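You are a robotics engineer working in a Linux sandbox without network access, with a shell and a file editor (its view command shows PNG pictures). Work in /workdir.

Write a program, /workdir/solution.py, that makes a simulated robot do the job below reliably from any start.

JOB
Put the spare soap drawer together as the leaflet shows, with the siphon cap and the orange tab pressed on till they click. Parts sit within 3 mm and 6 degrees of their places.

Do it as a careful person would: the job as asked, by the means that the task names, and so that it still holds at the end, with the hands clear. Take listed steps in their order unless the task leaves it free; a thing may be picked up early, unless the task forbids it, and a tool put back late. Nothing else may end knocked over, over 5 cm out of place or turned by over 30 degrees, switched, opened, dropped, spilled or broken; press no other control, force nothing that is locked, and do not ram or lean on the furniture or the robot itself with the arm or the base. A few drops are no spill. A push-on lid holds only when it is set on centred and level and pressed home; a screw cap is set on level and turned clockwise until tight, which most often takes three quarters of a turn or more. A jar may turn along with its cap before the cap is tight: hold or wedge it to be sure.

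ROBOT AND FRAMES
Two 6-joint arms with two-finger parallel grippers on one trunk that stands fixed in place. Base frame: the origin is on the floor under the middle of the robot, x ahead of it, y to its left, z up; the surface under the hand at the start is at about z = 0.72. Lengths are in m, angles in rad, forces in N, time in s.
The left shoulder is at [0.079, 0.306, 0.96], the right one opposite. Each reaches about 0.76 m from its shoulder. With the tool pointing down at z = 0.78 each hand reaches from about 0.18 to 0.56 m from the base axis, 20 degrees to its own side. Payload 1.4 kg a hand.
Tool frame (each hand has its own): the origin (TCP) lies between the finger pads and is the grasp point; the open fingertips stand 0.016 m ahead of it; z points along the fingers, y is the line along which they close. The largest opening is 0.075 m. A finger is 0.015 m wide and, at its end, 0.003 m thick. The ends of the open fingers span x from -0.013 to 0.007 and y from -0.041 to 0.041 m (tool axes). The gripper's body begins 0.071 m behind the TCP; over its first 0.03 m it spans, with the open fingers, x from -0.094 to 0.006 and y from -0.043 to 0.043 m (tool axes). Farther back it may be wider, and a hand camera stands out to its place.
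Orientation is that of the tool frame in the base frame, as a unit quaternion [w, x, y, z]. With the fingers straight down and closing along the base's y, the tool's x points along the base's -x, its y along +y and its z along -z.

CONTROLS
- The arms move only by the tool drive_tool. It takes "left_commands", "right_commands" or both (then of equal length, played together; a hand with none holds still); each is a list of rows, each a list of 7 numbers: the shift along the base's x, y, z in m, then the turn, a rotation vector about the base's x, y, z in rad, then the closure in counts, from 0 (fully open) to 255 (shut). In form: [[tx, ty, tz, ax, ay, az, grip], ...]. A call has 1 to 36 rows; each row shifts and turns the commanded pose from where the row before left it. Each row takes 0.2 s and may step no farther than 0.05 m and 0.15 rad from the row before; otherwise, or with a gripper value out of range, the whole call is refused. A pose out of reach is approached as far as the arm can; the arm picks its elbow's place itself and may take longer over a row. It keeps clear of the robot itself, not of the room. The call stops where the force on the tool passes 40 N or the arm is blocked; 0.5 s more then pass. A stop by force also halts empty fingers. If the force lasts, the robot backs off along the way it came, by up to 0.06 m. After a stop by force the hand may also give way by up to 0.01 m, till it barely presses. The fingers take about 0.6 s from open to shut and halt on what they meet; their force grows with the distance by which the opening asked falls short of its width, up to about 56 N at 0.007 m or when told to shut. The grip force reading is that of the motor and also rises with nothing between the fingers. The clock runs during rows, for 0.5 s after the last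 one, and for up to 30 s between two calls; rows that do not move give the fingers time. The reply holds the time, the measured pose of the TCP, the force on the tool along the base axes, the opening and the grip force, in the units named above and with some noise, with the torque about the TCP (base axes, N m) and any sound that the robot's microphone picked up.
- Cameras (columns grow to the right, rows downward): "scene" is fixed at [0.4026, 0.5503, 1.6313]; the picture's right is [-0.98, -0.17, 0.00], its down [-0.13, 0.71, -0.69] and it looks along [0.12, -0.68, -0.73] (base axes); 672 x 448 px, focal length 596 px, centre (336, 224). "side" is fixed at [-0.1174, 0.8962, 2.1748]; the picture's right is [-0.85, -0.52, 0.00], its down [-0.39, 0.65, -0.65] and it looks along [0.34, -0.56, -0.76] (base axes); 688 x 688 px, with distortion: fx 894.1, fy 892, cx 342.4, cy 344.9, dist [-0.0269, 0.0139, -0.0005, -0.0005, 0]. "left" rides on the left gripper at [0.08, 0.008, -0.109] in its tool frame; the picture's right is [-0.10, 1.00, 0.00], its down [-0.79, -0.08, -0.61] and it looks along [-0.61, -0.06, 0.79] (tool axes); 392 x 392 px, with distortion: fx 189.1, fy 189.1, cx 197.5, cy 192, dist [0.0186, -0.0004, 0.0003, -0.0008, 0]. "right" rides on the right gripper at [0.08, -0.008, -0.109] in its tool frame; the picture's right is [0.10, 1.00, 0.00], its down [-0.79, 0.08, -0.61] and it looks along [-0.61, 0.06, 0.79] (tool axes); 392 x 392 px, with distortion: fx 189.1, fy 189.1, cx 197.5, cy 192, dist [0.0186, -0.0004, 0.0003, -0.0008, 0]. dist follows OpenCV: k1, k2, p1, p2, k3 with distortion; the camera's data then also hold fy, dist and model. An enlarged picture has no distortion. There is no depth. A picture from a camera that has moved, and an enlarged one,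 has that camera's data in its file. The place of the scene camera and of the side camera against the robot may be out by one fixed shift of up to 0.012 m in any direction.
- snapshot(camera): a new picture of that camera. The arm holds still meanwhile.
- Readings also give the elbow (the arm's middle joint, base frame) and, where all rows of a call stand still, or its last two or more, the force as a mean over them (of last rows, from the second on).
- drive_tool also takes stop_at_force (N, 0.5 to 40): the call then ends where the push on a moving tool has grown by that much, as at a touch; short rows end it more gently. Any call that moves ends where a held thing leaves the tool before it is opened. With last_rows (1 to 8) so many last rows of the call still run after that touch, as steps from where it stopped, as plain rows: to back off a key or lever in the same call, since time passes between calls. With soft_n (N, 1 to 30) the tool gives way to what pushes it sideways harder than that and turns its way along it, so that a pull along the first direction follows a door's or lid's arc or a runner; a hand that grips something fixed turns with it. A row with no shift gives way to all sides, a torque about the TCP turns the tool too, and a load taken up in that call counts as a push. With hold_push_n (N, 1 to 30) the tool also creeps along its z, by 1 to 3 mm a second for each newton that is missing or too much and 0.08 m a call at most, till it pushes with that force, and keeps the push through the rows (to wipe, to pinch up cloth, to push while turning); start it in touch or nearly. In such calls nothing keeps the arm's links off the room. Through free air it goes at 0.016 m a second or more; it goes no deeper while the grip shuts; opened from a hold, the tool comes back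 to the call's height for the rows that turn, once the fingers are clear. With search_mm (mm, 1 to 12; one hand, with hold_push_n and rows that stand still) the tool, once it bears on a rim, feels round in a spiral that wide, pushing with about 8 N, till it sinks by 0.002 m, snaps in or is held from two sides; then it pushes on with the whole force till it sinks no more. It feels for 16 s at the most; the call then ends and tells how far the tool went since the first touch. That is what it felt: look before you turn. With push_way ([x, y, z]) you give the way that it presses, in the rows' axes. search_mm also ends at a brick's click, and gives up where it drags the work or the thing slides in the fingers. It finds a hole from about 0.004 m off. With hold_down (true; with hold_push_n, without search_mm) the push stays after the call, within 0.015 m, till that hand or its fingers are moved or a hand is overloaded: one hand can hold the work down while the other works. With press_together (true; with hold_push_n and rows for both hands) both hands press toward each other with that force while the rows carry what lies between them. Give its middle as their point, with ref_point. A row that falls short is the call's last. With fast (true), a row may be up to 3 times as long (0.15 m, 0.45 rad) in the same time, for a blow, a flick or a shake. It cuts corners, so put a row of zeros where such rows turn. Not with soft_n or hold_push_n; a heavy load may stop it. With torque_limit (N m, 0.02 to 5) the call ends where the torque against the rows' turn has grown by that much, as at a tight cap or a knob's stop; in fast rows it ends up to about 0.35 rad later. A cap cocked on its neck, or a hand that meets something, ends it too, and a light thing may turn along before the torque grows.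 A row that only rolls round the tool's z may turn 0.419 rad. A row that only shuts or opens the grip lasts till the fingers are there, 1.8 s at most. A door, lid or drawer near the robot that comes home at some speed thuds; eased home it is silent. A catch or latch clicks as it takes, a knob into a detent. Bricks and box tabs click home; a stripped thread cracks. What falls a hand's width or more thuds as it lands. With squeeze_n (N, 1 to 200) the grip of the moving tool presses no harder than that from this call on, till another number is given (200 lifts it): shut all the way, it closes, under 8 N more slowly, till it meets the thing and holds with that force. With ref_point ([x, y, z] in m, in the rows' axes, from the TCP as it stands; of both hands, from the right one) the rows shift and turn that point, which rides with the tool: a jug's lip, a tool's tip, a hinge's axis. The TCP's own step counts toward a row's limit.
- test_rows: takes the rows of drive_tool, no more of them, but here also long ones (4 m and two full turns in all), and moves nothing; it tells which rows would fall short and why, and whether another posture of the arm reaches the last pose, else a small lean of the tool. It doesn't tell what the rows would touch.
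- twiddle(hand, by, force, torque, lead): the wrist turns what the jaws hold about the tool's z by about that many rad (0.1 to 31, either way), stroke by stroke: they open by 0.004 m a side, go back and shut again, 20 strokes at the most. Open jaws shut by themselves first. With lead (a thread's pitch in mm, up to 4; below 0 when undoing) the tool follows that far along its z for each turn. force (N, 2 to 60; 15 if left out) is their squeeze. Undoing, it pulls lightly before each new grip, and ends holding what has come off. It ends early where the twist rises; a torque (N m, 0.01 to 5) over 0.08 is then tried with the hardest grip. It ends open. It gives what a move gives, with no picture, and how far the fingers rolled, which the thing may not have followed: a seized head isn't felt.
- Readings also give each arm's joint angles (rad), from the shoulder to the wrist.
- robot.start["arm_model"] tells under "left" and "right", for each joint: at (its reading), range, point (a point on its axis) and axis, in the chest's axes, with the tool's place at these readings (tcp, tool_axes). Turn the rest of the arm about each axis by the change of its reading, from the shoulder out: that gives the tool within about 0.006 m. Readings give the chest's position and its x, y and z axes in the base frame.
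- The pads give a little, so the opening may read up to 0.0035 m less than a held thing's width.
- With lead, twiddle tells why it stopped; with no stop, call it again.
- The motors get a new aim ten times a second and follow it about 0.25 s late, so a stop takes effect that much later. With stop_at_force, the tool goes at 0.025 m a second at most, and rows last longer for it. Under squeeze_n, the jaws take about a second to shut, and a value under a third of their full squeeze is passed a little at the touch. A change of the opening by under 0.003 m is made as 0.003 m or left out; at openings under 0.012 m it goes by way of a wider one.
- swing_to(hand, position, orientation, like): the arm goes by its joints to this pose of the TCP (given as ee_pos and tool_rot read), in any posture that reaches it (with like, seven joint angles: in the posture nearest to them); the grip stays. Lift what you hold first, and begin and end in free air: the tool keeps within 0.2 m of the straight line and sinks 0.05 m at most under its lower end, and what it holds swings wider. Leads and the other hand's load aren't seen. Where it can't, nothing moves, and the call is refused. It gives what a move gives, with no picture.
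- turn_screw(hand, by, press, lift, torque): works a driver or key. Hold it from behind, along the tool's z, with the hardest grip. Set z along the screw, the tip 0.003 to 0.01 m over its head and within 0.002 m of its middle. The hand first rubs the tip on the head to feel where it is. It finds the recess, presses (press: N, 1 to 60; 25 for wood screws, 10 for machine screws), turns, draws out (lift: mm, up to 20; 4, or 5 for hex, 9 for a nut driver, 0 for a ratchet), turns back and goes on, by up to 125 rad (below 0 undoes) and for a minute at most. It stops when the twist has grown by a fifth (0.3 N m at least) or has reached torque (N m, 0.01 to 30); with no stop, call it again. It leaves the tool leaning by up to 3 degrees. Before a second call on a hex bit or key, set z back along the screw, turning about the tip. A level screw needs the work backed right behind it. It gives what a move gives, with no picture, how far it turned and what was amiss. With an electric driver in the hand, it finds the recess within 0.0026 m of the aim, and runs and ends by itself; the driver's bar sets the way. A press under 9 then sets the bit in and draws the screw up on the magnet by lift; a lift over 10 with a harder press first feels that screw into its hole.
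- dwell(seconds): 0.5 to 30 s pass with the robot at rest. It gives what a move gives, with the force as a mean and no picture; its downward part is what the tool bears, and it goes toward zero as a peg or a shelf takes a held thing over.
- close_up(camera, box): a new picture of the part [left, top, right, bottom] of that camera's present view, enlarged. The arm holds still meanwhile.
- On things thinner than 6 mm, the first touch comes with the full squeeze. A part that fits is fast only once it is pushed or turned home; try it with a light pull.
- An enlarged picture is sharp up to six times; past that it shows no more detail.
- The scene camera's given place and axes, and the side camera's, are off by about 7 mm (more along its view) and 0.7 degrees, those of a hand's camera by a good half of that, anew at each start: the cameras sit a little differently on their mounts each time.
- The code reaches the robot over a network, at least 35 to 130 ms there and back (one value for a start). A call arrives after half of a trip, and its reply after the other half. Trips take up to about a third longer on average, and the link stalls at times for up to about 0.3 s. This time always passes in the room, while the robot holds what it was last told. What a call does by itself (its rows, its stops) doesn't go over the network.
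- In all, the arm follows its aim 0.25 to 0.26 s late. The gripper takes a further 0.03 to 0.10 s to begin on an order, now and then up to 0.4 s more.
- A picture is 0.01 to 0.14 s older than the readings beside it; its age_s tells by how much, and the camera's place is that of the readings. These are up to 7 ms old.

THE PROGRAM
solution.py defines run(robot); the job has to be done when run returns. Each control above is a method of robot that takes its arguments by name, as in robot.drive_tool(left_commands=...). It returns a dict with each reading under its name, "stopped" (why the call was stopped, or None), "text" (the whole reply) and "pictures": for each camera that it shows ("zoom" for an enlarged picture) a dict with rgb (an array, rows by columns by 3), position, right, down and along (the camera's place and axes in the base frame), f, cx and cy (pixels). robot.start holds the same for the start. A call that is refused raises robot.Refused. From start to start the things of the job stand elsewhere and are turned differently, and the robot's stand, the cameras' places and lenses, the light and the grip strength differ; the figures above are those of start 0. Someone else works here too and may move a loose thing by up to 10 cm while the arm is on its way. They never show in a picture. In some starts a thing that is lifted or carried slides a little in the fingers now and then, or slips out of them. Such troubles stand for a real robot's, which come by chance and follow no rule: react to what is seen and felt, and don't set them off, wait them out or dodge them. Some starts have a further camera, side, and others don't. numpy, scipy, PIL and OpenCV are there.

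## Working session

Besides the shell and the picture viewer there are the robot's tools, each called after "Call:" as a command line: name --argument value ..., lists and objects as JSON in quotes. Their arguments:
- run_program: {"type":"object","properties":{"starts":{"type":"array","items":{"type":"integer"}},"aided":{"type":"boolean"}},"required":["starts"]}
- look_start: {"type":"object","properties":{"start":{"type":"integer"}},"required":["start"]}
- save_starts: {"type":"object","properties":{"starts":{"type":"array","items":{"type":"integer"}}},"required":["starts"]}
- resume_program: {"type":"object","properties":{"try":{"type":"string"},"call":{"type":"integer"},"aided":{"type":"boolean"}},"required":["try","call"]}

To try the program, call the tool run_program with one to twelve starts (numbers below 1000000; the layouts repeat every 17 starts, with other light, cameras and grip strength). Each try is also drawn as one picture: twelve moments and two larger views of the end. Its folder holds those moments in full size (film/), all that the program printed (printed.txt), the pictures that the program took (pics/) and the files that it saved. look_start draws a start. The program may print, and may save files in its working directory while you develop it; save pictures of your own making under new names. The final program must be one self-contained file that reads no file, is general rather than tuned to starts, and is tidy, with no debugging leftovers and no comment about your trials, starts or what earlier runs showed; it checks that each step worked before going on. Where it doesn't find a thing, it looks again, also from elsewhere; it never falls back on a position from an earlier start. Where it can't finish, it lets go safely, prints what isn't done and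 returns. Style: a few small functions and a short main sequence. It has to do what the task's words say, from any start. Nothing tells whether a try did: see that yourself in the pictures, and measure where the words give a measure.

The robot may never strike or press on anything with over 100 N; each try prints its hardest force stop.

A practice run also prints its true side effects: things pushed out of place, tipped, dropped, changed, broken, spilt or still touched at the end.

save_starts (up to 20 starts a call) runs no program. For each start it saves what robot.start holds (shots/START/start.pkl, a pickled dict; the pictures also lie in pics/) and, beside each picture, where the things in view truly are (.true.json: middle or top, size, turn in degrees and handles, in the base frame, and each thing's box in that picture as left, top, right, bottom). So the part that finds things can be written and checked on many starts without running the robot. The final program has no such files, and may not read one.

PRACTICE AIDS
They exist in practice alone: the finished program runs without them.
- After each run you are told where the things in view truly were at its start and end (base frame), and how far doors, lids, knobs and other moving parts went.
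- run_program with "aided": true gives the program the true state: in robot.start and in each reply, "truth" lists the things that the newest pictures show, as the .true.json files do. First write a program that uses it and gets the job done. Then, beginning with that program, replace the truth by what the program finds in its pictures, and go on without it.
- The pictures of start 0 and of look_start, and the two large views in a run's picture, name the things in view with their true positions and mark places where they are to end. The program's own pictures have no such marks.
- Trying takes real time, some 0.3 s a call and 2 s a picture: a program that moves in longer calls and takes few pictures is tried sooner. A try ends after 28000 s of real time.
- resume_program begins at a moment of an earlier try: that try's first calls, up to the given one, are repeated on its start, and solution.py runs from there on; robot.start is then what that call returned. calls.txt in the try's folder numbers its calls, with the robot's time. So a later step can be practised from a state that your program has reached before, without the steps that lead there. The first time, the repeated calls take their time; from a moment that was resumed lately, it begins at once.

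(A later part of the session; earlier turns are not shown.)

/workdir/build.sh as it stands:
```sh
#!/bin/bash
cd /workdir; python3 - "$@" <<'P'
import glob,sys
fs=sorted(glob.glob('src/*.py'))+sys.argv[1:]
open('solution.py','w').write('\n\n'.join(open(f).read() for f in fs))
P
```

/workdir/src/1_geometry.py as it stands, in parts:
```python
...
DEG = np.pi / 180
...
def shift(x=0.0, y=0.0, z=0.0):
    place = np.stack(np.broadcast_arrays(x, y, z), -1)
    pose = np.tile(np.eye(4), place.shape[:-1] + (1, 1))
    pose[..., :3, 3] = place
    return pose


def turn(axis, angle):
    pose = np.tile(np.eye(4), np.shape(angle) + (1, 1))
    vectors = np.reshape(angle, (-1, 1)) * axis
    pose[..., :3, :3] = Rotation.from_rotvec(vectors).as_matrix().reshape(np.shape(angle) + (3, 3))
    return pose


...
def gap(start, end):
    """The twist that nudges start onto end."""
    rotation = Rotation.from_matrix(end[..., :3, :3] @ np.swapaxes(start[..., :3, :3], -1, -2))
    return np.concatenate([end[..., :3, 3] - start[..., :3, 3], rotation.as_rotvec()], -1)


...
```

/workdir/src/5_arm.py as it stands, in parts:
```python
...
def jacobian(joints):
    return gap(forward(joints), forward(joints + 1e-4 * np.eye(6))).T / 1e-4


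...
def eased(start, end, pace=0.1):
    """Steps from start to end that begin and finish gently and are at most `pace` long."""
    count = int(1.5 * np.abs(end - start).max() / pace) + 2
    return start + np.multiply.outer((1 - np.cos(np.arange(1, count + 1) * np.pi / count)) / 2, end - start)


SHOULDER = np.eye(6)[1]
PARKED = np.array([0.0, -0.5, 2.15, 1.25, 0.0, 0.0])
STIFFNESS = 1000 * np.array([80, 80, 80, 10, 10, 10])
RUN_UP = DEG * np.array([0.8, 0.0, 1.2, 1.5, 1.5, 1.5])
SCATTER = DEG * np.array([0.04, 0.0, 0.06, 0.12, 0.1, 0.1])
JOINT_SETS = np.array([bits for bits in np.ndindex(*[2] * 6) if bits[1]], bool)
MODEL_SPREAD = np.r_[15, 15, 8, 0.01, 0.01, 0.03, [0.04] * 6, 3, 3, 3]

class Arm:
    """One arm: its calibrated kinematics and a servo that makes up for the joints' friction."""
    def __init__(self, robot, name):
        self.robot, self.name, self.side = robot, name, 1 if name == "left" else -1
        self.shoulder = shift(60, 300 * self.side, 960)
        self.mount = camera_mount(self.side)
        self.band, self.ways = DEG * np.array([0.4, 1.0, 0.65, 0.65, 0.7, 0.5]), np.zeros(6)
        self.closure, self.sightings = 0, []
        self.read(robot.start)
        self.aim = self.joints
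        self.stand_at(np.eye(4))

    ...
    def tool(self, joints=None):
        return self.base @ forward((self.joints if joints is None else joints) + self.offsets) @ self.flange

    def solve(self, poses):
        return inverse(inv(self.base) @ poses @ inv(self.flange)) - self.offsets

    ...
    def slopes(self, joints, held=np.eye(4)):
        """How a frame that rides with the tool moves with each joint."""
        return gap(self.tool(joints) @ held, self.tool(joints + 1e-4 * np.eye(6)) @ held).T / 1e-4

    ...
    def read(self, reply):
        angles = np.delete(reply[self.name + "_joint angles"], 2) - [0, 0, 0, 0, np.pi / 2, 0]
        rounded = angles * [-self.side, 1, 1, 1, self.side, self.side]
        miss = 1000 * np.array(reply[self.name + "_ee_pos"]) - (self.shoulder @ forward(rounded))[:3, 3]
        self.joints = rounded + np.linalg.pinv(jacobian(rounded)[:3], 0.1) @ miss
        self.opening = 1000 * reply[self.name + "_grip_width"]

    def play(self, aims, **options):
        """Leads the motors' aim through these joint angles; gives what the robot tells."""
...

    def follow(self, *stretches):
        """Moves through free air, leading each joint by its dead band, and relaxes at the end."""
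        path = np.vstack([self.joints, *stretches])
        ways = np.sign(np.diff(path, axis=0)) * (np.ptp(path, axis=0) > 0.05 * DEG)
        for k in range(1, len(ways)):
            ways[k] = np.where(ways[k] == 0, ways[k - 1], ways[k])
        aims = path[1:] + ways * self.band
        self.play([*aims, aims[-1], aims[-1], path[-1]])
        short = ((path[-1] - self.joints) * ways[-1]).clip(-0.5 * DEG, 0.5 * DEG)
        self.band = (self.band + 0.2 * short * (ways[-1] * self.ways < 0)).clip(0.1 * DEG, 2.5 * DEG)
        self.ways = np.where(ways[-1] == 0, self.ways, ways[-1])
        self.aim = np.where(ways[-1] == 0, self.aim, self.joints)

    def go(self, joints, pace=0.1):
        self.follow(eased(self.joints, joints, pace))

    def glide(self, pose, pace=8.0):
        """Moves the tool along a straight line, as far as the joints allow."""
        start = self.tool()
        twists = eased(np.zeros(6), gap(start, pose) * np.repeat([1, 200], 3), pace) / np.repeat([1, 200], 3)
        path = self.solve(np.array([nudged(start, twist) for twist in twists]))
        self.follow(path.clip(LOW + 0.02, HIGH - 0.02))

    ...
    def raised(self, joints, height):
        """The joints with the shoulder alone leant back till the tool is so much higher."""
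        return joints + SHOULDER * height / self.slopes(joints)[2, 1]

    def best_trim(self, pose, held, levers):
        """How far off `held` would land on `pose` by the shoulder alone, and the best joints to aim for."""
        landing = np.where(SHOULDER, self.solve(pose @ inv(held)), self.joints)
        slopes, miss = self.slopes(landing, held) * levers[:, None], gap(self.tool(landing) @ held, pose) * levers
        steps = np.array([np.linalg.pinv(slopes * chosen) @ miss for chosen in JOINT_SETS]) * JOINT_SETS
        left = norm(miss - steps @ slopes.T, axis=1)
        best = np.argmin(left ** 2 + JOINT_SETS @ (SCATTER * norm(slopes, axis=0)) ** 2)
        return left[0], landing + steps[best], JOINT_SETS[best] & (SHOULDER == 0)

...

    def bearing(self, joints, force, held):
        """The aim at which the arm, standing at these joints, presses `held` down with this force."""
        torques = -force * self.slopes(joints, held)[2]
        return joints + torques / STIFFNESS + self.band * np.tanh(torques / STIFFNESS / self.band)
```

```bash
cd /workdir && cat runs/014_start1/printed.txt runs/014_start5/printed.txt | cut -c1-170
```

```text
1.2 [-0.12  0.07  0.84  0.2   0.1   2.52]
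1.0999999999999999 [ 0.39  0.02  0.8  -0.35 -0.11 -2.52]
pose [0.4  0.45 1.4  0.7  0.1  0.3 ] [ 506.45 -107.27  964.58]
t 0.7999999999999998 0.7999999999999998
swing    [0.37 1.15 0.81 1.09 0.95 0.91] [0.08 0.1  0.15 0.12 0.15 0.08] drift [ 0.03 -0.08  0.06  0.01 -0.08 -0.13]
swing-   [-0.4  -1.76 -1.04 -1.15 -0.83 -0.97] [0.06 0.16 0.28 0.16 0.1  0.08] drift [-0.09  0.26 -0.43  0.21  0.02 -0.13]
rows1    [0.35 1.01 0.54 0.71 0.71 0.59] [0.17 0.16 0.29 0.19 0.17 0.16] drift [-0.05  0.38  0.32 -0.32 -0.03 -0.1 ]
rows2    [0.32 0.99 0.43 0.84 0.72 0.59] [0.14 0.39 0.59 0.34 0.15 0.17] drift [ 0.13  0.4  -0.19  0.05 -0.08 -0.18]
rows4    [0.35 0.93 0.8  0.69 0.8  0.53] [0.1  0.19 0.34 0.2  0.13 0.16] drift [ 0.13  0.01  0.06 -0.11 -0.24 -0.24]
rows10   [0.48 1.13 0.56 0.81 0.63 0.52] [0.07 0.16 0.25 0.1  0.12 0.12] drift [-0.    0.01  0.22  0.21  0.18 -0.07]
free     [0.31 1.12 0.53 0.81 0.83 0.57] [0.1  0.25 0.34 0.2  0.12 0.13] drift [-0.1  -0.28  0.35 -0.13  0.06  0.1 ]
pose [ 0.5   0.9   0.8   0.55 -0.1   0.3 ] [632.65 -20.82 969.72]
t 0.799999999999983 0.8000000000000114
swing    [0.34 1.58 0.69 1.21 1.05 0.84] [0.06 0.14 0.41 0.21 0.09 0.1 ] drift [-0.02 -0.12  0.15 -0.1   0.13  0.05]
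swing-   [-0.37 -1.93 -0.92 -1.39 -1.04 -0.93] [0.04 0.35 0.16 0.14 0.1  0.05] drift [-0.07 -0.49 -0.29 -0.03 -0.03  0.02]
rows1    [ 0.18  1.59 -0.13  1.2   0.62  0.58] [0.13 0.26 0.72 0.3  0.13 0.17] drift [ 0.12  0.15 -0.31 -0.01 -0.08 -0.21]
rows2    [0.29 1.39 0.14 1.1  0.56 0.58] [0.13 0.37 0.89 0.28 0.15 0.11] drift [ 0.01 -0.34  1.17 -0.56  0.13  0.05]
rows4    [0.34 1.49 0.42 0.92 0.56 0.64] [0.08 0.13 0.29 0.18 0.14 0.08] drift [ 0.01 -0.15 -0.28  0.25  0.15 -0.01]
rows10   [0.34 1.35 0.14 0.74 0.61 0.48] [0.04 0.22 0.65 0.32 0.08 0.1 ] drift [-0.06  0.14 -0.8  -0.01 -0.02  0.16]
free     [0.23 1.35 0.54 0.79 0.7  0.6 ] [0.06 0.34 0.93 0.45 0.11 0.11] drift [-0.05 -0.21  1.05 -0.46 -0.14  0.02]
pose [ 0.45  1.15  0.5   0.3   0.1  -0.3 ] [691.55  37.88 981.05]
t 0.8000000000000114 0.9000000000000341
swing    [0.44 1.55 0.83 1.17 0.95 0.86] [0.03 0.13 0.45 0.16 0.1  0.08] drift [-0.02 -0.06 -0.31 -0.02 -0.14 -0.12]
swing-   [-0.41 -2.08 -0.31 -1.6  -0.99 -0.96] [0.06 0.36 0.71 0.36 0.1  0.12] drift [ 0.03 -0.61 -1.19  0.54 -0.16  0.02]
rows1    [0.16 0.89 0.68 0.48 0.74 0.62] [0.15 0.66 0.92 0.82 0.17 0.09] drift [ 0.02 -0.95  1.3  -1.37 -0.01 -0.01]
rows2    [ 0.25  1.47 -0.06  0.9   0.7   0.61] [0.17 0.85 1.55 0.92 0.16 0.12] drift [ 0.32 -0.98  1.59 -0.98 -0.27 -0.01]
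rows4    [0.38 1.39 0.15 0.87 0.64 0.62] [0.05 0.58 1.02 0.6  0.13 0.06] drift [0.01 0.2  0.38 0.3  0.   0.05]
rows10   [ 0.36  1.38 -0.06  0.69  0.74  0.57] [0.09 0.51 0.83 0.6  0.16 0.07] drift [ 0.03  0.17 -0.73  0.29  0.02  0.05]
free     [0.3  1.13 0.34 0.66 0.63 0.56] [0.07 0.58 0.96 0.66 0.15 0.12] drift [ 0.13  0.22 -0.21  0.64 -0.04 -0.04]
1.2 [ 0.01 -0.08  0.74 -1.69  0.28  2.52]
1.3 [ 0.07 -0.06  0.78 -0.42 -0.32 -2.11]
pose [0.4  0.45 1.4  0.7  0.1  0.3 ] [ 506.45 -107.27  964.58]
t 0.8999999999999999 0.9000000000000004
swing    [0.21 1.15 0.6  1.13 0.93 0.87] [0.06 0.1  0.19 0.11 0.1  0.09] drift [-0.01 -0.03  0.03  0.01  0.06  0.11]
swing-   [-0.14 -1.58 -1.2  -0.86 -0.96 -0.93] [0.01 0.12 0.28 0.18 0.1  0.12] drift [-0.   -0.18 -0.08 -0.19  0.06  0.13]
rows1    [0.14 0.95 0.44 0.76 0.78 0.64] [0.13 0.2  0.24 0.16 0.15 0.11] drift [ 0.01 -0.23  0.17 -0.03 -0.16  0.02]
rows2    [0.21 0.8  0.73 0.6  0.75 0.64] [0.15 0.24 0.38 0.24 0.15 0.14] drift [-0.01  0.15 -0.19  0.25 -0.15 -0.15]
rows4    [0.28 1.08 0.49 0.72 0.75 0.59] [0.12 0.23 0.33 0.21 0.19 0.16] drift [ 0.01  0.09 -0.4   0.51  0.08  0.08]
rows10   [0.31 1.15 0.48 0.72 0.72 0.64] [0.09 0.16 0.18 0.12 0.13 0.06] drift [-0.05  0.19  0.12 -0.    0.16  0.05]
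free     [0.27 1.1  0.53 0.66 0.77 0.65] [0.12 0.17 0.23 0.14 0.14 0.09] drift [-0.09 -0.25  0.38 -0.02 -0.04  0.01]
pose [ 0.5   0.9   0.8   0.55 -0.1   0.3 ] [632.65 -20.82 969.72]
t 0.8999999999999773 1.0
swing    [0.21 1.55 0.71 1.12 0.86 0.91] [0.03 0.15 0.48 0.25 0.08 0.09] drift [-0.02  0.21 -0.31  0.17  0.1  -0.13]
swing-   [-0.19 -1.84 -0.92 -1.15 -1.05 -0.88] [0.06 0.28 0.63 0.28 0.11 0.06] drift [ 0.03 -0.31  0.36 -0.1  -0.16 -0.06]
rows1    [0.11 1.34 0.3  0.78 0.6  0.63] [0.12 0.42 0.86 0.39 0.14 0.11] drift [ 0.01  0.14 -0.16  0.05 -0.04  0.19]
rows2    [0.13 1.31 0.17 1.03 0.64 0.71] [0.1  0.52 1.02 0.46 0.11 0.11] drift [-0.08 -0.71  0.93 -0.35  0.06 -0.12]
rows4    [ 0.27  1.72 -0.21  1.24  0.61  0.59] [0.07 0.23 0.34 0.25 0.1  0.12] drift [ 0.08  0.31 -0.46  0.21 -0.12 -0.01]
rows10   [0.34 1.28 0.23 0.6  0.57 0.55] [0.05 0.22 0.37 0.24 0.1  0.07] drift [ 0.    0.04  0.41  0.07 -0.01  0.05]
free     [0.22 1.42 0.41 0.86 0.61 0.61] [0.11 0.28 0.43 0.3  0.18 0.12] drift [-0.08  0.23 -0.44  0.33  0.13  0.01]
pose [ 0.45  1.15  0.5   0.3   0.1  -0.3 ] [691.55  37.88 981.05]
t 0.8999999999999773 0.9000000000000341
swing    [0.18 1.57 0.59 1.24 0.99 0.86] [0.06 0.23 0.9  0.39 0.1  0.08] drift [-0.03 -0.39  1.67 -0.8   0.16  0.11]
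swing-   [-0.23 -1.92 -1.34 -1.03 -0.86 -0.9 ] [0.04 0.21 0.44 0.1  0.12 0.07] drift [-0.   -0.23  0.07 -0.07 -0.02 -0.04]
rows1    [ 0.08  1.32 -0.49  0.78  0.72  0.52] [0.17 0.94 2.   1.01 0.24 0.15] drift [-0.06 -1.06  1.65 -0.35  0.14  0.14]
rows2    [ 0.13  1.58 -0.75  1.23  0.64  0.63] [0.12 0.74 1.54 0.83 0.12 0.08] drift [-0.01 -0.77  1.69 -0.45 -0.02  0.08]
rows4    [ 0.16  1.6  -0.63  0.85  0.81  0.53] [0.1  0.72 1.24 0.63 0.16 0.1 ] drift [ 0.23 -0.61  1.06 -0.56 -0.33 -0.15]
rows10   [ 0.29  1.62 -0.28  0.97  0.71  0.49] [0.08 0.37 0.45 0.37 0.12 0.08] drift [-0.01  0.16 -0.57  0.03 -0.04 -0.01]
free     [ 0.16  1.72 -0.35  1.06  0.7   0.58] [0.08 0.45 1.18 0.64 0.15 0.12] drift [-0.14  0.2  -0.5   0.5   0.04  0.04]
```

```bash
cd /workdir && cat > /tmp/b.py <<'P'
exec(open('/workdir/dev/lib.py').read())
R={}
for s in (1,5):
    for tag,q,E in pickle.load(open(f'runs/014_start{s}/trim.pkl','rb')):
        q=q+[0,.3,0,0,0,0];J=turn(Z,-q[0])[:3,:3]@jacobian(q)[:3];d=((E-E.mean(0))*DEG)@J.T
        R.setdefault((tag,q[2]),[]).extend(np.c_[d,d[:,0]-d[:,2]*J[0,1]/J[2,1]])
for k in sorted(R): print(k,np.std(R[k],0))
P
python3 /tmp/b.py
```

```text
('free', np.float64(0.5)) [2.23 0.72 4.63 1.08]
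('free', np.float64(0.8)) [1.77 0.74 1.98 1.31]
('free', np.float64(1.4)) [0.73 0.73 0.91 0.78]
('rows1', np.float64(0.5)) [2.1  1.44 4.28 1.18]
('rows1', np.float64(0.8)) [1.87 1.11 2.36 1.42]
('rows1', np.float64(1.4)) [0.96 0.93 1.48 0.81]
('rows10', np.float64(0.5)) [1.63 0.71 3.8  0.67]
('rows10', np.float64(0.8)) [1.75 0.41 2.46 1.09]
('rows10', np.float64(1.4)) [1.01 0.47 0.97 0.86]
('rows2', np.float64(0.5)) [2.05 1.51 4.31 1.11]
('rows2', np.float64(0.8)) [2.06 0.98 2.67 1.62]
('rows2', np.float64(1.4)) [1.12 0.95 1.04 1.17]
('rows4', np.float64(0.5)) [1.63 0.76 3.53 0.98]
('rows4', np.float64(0.8)) [0.58 0.63 1.31 0.38]
('rows4', np.float64(1.4)) [0.89 0.61 0.69 0.93]
('swing', np.float64(0.5)) [2.11 0.49 4.26 0.94]
('swing', np.float64(0.8)) [1.41 0.45 1.97 0.86]
('swing', np.float64(1.4)) [0.51 0.33 0.36 0.44]
('swing-', np.float64(0.5)) [2.53 0.54 6.83 0.68]
('swing-', np.float64(0.8)) [2.12 0.45 4.96 0.81]
('swing-', np.float64(1.4)) [0.97 0.27 0.98 0.72]
```

```bash
cd /workdir && python3 - <<'P'
s=open('src/5_arm.py').read()
s=s.replace('''RUN_UP = DEG * np.array([0.8, 0.0, 1.2, 1.5, 1.5, 1.5])
SCATTER = DEG * np.array([0.04, 0.0, 0.06, 0.12, 0.1, 0.1])
JOINT_SETS = np.array([bits for bits in np.ndindex(*[2] * 6) if bits[1]], bool)
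''','''PLANAR = np.array([0, 1, 1, 1, 0, 0], bool)
RUN_UP = DEG * np.array([0.8, 2.0, 1.2, -1.5, 1.5, 1.5])
SCATTER = DEG * np.array([0.04, 0, 0, 0, 0.1, 0.1])
SIDEWAYS_SETS = np.array([(a, 0, 0, 0, b, c) for a, b, c in np.ndindex(2, 2, 2)], bool)
''')
s=s.replace('''        self.band, self.ways = DEG * np.array([0.4, 1.0, 0.65, 0.65, 0.7, 0.5]), np.zeros(6)
''','''        self.band, self.sag = DEG * np.array([0.3, 1.3, 0.7, 0.8, 0.7, 0.6]), np.zeros(6)
''')
a=s.index('    def follow(');b=s.index('    def go(')
s=s[:a]+'''    def follow(self, *stretches):
        """Moves through free air, leading each joint by its dead band, and relaxes at the end."""
        path = np.vstack([self.joints, *stretches])
        moving = np.ptp(path, axis=0) > 0.05 * DEG
        ways = np.sign(np.diff(path, axis=0))
        for k in range(1, len(ways)):
            ways[k] = np.where(ways[k] == 0, ways[k - 1], ways[k])
        aims = path[1:] + ways * self.band
        self.play(np.where(moving, self.sag + [*aims, aims[-1], aims[-1], path[-1]], self.aim))
        short = (path[-1] - self.joints).clip(-1.5 * DEG, 1.5 * DEG) * moving
        self.sag = self.sag + 0.35 * short
        self.band = (self.band + 0.15 * short * ways[-1]).clip(0.1 * DEG, 2.5 * DEG)

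'''+s[b:]
a=s.index('    def best_trim(');b=s.index('    def bearing(')
s=s[:a]+'''    def run_in(self, target, chosen):
        """Brings the chosen joints to the target, always from the same side and at the same pace."""
        end, run = np.where(chosen, target, self.joints), RUN_UP * chosen
        self.follow(eased(self.joints, end - run), eased(end - run, end, 0.012))

    def steer(self, target, slopes):
        """Trims the joints that act sideways till they would put the held frame right."""
        for _ in range(10):
            miss = slopes @ ((target - self.joints) * ~PLANAR)
            steps = np.array([np.linalg.pinv(slopes * chosen) @ miss for chosen in SIDEWAYS_SETS])
            left = norm(miss - steps @ slopes.T, axis=1)
            best = np.argmin(left ** 2 + SIDEWAYS_SETS @ (SCATTER * norm(slopes, axis=0)) ** 2)
            if left[0] < 0.2 or best == 0:
                break
            self.run_in(self.joints + steps[best], SIDEWAYS_SETS[best])

    def drop_miss(self, target, slopes, chosen=True):
        """How far off the held frame would land if the shoulder alone brought it down."""
        miss = slopes @ ((target - self.joints) * chosen)
        return norm(miss - slopes[:, 1] * miss[2] / slopes[2, 1])

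    def hover(self, target, slopes, height):
        """Comes down to `height` above the target until the shoulder alone would land well on it."""
        for attempt in range(10):
            self.run_in(self.raised(target, height), PLANAR)
            if self.drop_miss(target, slopes, PLANAR) < 0.3 + 0.05 * attempt:
                break

'''+s[b:]
open('src/5_arm.py','w').write(s)
P
cat > dev/exp7.py <<'P'
def run(robot):
    arms=[Arm(robot,h) for h in('left','right')]
    np.set_printoptions(precision=2,suppress=True,linewidth=170)
    for a in arms: a.go(PARKED)
    a=arms[1];rng=np.random.default_rng(0);n=[0];f=a.follow;log=[]
    def cnt(*s): f(*s);n[0]+=1
    a.follow=cnt
    for q in np.array([[.4,.45,1.4,.7,.1,.3],[.5,.8,.9,.55,-.1,.3],[.45,1.15,.55,.3,.1,-.3]]):
        a.go(q);P=a.tool(q);E=[]
        for k in range(8):
            G=shift(*rng.normal(0,2,2),-35*(1-k%2))@P;a.glide(G);E.append(gap(a.tool(),G)[:3])
        log.append(('glide',np.abs(E).mean(0),np.abs(E).max(0),a.band/DEG,a.sag/DEG))
        held=shift(0,0,9)@inv(P)@shift(*P[:3,3])@shift(z=-50);L=np.array([1,1,1,25,25,45.])[:,None]
        for mode in(0,1):
          R=[]
          for k in range(6):
            G=shift(*rng.normal(0,1.5,2),-22)@P;t=a.solve(G);S=a.slopes(t,held)*L
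            a.go(np.where(SHOULDER,a.raised(t,20),a.joints));n[0]=0;a.steer(t,S);n1=n[0];a.hover(t,S,3);n2=n[0]-n1
            m=a.drop_miss(t,S);z=gap(G,a.tool())[2]
            if mode==0: a.go(a.raised(a.joints,-z-3),.01)
            else: a.play(a.aim+np.outer([.3,.6,.8,1,1],a.raised(a.joints,-z-3)-a.joints+SHOULDER*a.band))
            R.append([n1,n2,m,z,a.drop_miss(t,S),gap(G,a.tool())[2]])
          log.append(('hover',*np.array(R).T))
    for l in log: print(*l)
P
./build.sh dev/exp7.py
```

```text
(no output)
```

Call:
run_program --starts '[1,5]'

```text
start 1: the program ran to its end; ended at 805 s after 327 calls; force stops 0; side effects: none; picture: runs/015_start1/film.png
truly, at the start (base frame, m): liquid gate middle [0.495, 0.229, 0.759], turned 5.0 degrees; powder sieve middle [0.592, 0.152, 0.76], turned -20.0 degrees; softener cup middle [0.523, -0.101, 0.757], turned -70.0 degrees; softener grid middle [0.544, -0.372, 0.74], turned -125.0 degrees; drawer front panel middle [0.479, 0.118, 0.763], turned -69.0 degrees; siphon cap middle [0.446, -0.013, 0.733], turned 133.0 degrees; release tab middle [0.508, -0.282, 0.736], turned -140.0 degrees; door middle [-0.107, -0.692, 0.999], turned to 0.0 degrees (shut 0.0, open 100.0)
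truly, at the end (base frame, m): liquid gate middle [0.495, 0.229, 0.759], turned 5.0 degrees; powder sieve middle [0.592, 0.152, 0.76], turned -20.0 degrees; softener cup middle [0.523, -0.101, 0.757], turned -70.0 degrees; softener grid middle [0.544, -0.372, 0.74], turned -125.0 degrees; drawer front panel middle [0.479, 0.118, 0.763], turned -69.0 degrees; siphon cap middle [0.446, -0.013, 0.733], turned 133.0 degrees; release tab middle [0.508, -0.282, 0.736], turned -140.0 degrees; soap drawer body middle [0.685, 0.026, 0.758], turned -85.0 degrees; soap drawer board middle [0.625, 0.02, 0.732], turned -85.0 degrees; soap drawer leaflet middle [0.975, 0.033, 0.853], turned -81.0 degrees
truly, parts that move: door turns from 0 (shut) to 100 (open) degrees: 0 at the start, 0 to 0 on the way, 0 at the end
glide [0.28 0.68 2.23] [0.46 1.5  5.28] [0.35 1.21 0.87 0.8  0.63 0.54] [ 0.04 -0.37 -0.21  0.07 -0.08 -0.12]
hover [3. 4. 2. 2. 3. 1.] [2. 2. 4. 2. 2. 4.] [0.29 0.26 1.05 0.39 0.75 0.23] [5.72 2.42 3.82 3.02 2.42 1.92] [0.27 0.28 0.96 0.33 0.23 0.73] [-1.18 -2.68 -0.48 -0.78 -1.68 -1.28]
hover [4. 2. 2. 1. 1. 3.] [3. 2. 4. 2. 3. 1.] [0.39 0.45 0.75 0.94 0.67 0.28] [2.52 2.72 2.42 3.22 2.72 3.62] [0.43 0.61 0.69 0.82 0.32 0.67] [-0.88 -4.68 -4.68 -2.48 -1.38 -4.38]
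glide [0.52 0.99 5.06] [0.9  1.89 9.34] [0.37 1.44 0.69 0.72 0.64 0.58] [-0.25 -0.24 -0.71  0.28  0.18  0.24]
hover [3. 3. 6. 5. 1. 1.] [2. 1. 2. 2. 1. 2.] [0.29 0.28 0.45 0.44 0.21 0.35] [4.76 4.46 3.96 0.96 3.66 3.36] [0.51 0.41 0.5  0.47 0.83 0.66] [-3.24 -1.94  0.56 -6.94 -0.84 -1.84]
hover [3. 1. 3. 5. 1. 1.] [5. 8. 5. 3. 2. 3.] [0.18 0.36 0.38 0.39 0.47 0.82] [4.76 7.56 2.56 1.56 5.36 6.06] [0.17 0.58 0.57 0.94 0.48 0.75] [-6.54 -8.44 -7.64 -4.94 -8.24 -9.14]
glide [1.26 1.17 6.9 ] [ 4.21  2.03 25.16] [0.41 1.78 0.59 0.67 0.71 0.48] [-0.25  0.37 -0.79  0.59  0.75  0.22]
hover [10.  1.  1.  2.  2.  5.] [1. 3. 3. 3. 5. 2.] [3.83 0.36 1.13 1.53 1.09 0.46] [4.16 5.26 8.06 8.36 2.16 2.76] [3.32 1.43 1.67 1.35 0.9  0.59] [ 1.66 -7.44 -3.34 -1.34 -5.24 -5.44]
hover [10. 10.  0.  9.  1. 10.] [2. 2. 4. 2. 4. 6.] [0.39 0.28 0.28 1.17 1.59 0.52] [8.36 3.06 1.46 2.36 3.66 2.96] [0.54 0.66 0.32 0.52 1.11 0.57] [-10.04  -6.44  -4.24  -6.94  -7.34  -6.84]

start 5: the program ran to its end; ended at 828 s after 324 calls; force stops 0; side effects: none; picture: runs/015_start5/film.png
truly, at the start (base frame, m): liquid gate middle [0.459, 0.148, 0.759], turned 13.0 degrees; powder sieve middle [0.506, 0.03, 0.76], turned -54.0 degrees; softener cup middle [0.454, -0.052, 0.757], turned -169.0 degrees; softener grid middle [0.541, -0.409, 0.74], turned 154.0 degrees; drawer front panel middle [0.541, 0.238, 0.763], turned -77.0 degrees; siphon cap middle [0.744, -0.268, 0.737], turned 51.0 degrees; release tab middle [0.617, -0.16, 0.736], turned 64.0 degrees
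truly, at the end (base frame, m): liquid gate middle [0.459, 0.148, 0.759], turned 13.0 degrees; powder sieve middle [0.506, 0.03, 0.76], turned -54.0 degrees; softener cup middle [0.454, -0.052, 0.757], turned -169.0 degrees; softener grid middle [0.541, -0.409, 0.74], turned 154.0 degrees; drawer front panel middle [0.541, 0.238, 0.763], turned -77.0 degrees; siphon cap middle [0.744, -0.268, 0.737], turned 51.0 degrees; release tab middle [0.617, -0.16, 0.736], turned 64.0 degrees; soap drawer body middle [0.674, -0.029, 0.758], turned -77.0 degrees; soap drawer board middle [0.615, -0.043, 0.732], turned -77.0 degrees; soap drawer leaflet middle [0.904, 0.095, 0.853], turned -72.0 degrees
glide [0.57 0.75 2.21] [1.2  1.23 5.18] [0.38 1.24 0.97 0.8  0.67 0.63] [ 0.06 -0.48 -0.06 -0.07 -0.16 -0.13]
hover [2. 4. 6. 3. 3. 1.] [2. 1. 5. 3. 3. 1.] [0.2  0.3  0.89 0.45 0.24 0.92] [4.32 1.02 1.42 3.32 2.62 2.72] [0.29 0.76 0.91 0.48 0.64 0.3 ] [-1.68 -3.98 -5.58 -2.98 -1.28 -1.98]
hover [9. 1. 2. 2. 1. 2.] [4. 4. 3. 2. 1. 1.] [0.31 0.8  0.46 0.66 0.38 0.23] [3.42 3.72 5.32 3.52 3.92 3.22] [0.57 0.29 0.3  0.23 0.38 0.39] [-4.88 -4.48 -6.48 -2.88 -5.68 -3.48]
glide [0.57 0.75 5.01] [1.17 1.39 9.74] [0.49 1.4  0.67 0.68 0.73 0.54] [ 0.23 -1.25  1.04 -0.5  -0.39 -0.16]
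hover [ 2.  5.  3.  7.  2. 10.] [3. 3. 5. 8. 2. 1.] [0.22 0.71 0.95 0.53 1.17 0.54] [3.36 4.86 2.16 4.46 3.76 2.36] [0.99 0.72 0.62 0.73 0.89 0.59] [-3.94 -0.04 -2.94 -0.44 -1.14 -4.84]
hover [3. 5. 1. 3. 5. 2.] [1. 6. 3. 2. 1. 6.] [0.33 1.07 0.46 0.35 0.81 0.31] [ 1.96 -1.34  2.26 -1.14  5.86  3.06] [0.45 0.46 0.18 0.64 0.63 2.42] [ 0.46 -2.54 -5.24 -1.54 -8.94  0.46]
glide [ 1.88  1.09 10.33] [ 3.33  2.09 20.86] [0.49 1.09 0.1  0.1  0.72 0.5 ] [ 0.38 -2.85  4.17 -2.88 -0.25 -0.52]
hover [5. 3. 3. 3. 4. 3.] [1. 2. 2. 1. 3. 2.] [1.41 1.3  0.56 0.92 0.54 0.39] [28.86  5.06 -0.84  5.46  3.46  5.66] [2.17 2.5  0.28 0.26 0.84 0.37] [12.16  3.76 -0.44 -8.54 -9.24 -7.44]
hover [0. 5. 1. 4. 2. 3.] [6. 3. 6. 4. 1. 1.] [0.25 0.3  0.21 0.39 0.93 0.55] [ 1.06  5.86  6.06  1.76 -0.04  2.76] [0.74 0.3  0.41 0.59 0.49 0.48] [-10.64  -7.54  -8.94  -7.94  -2.04  -3.84]
```

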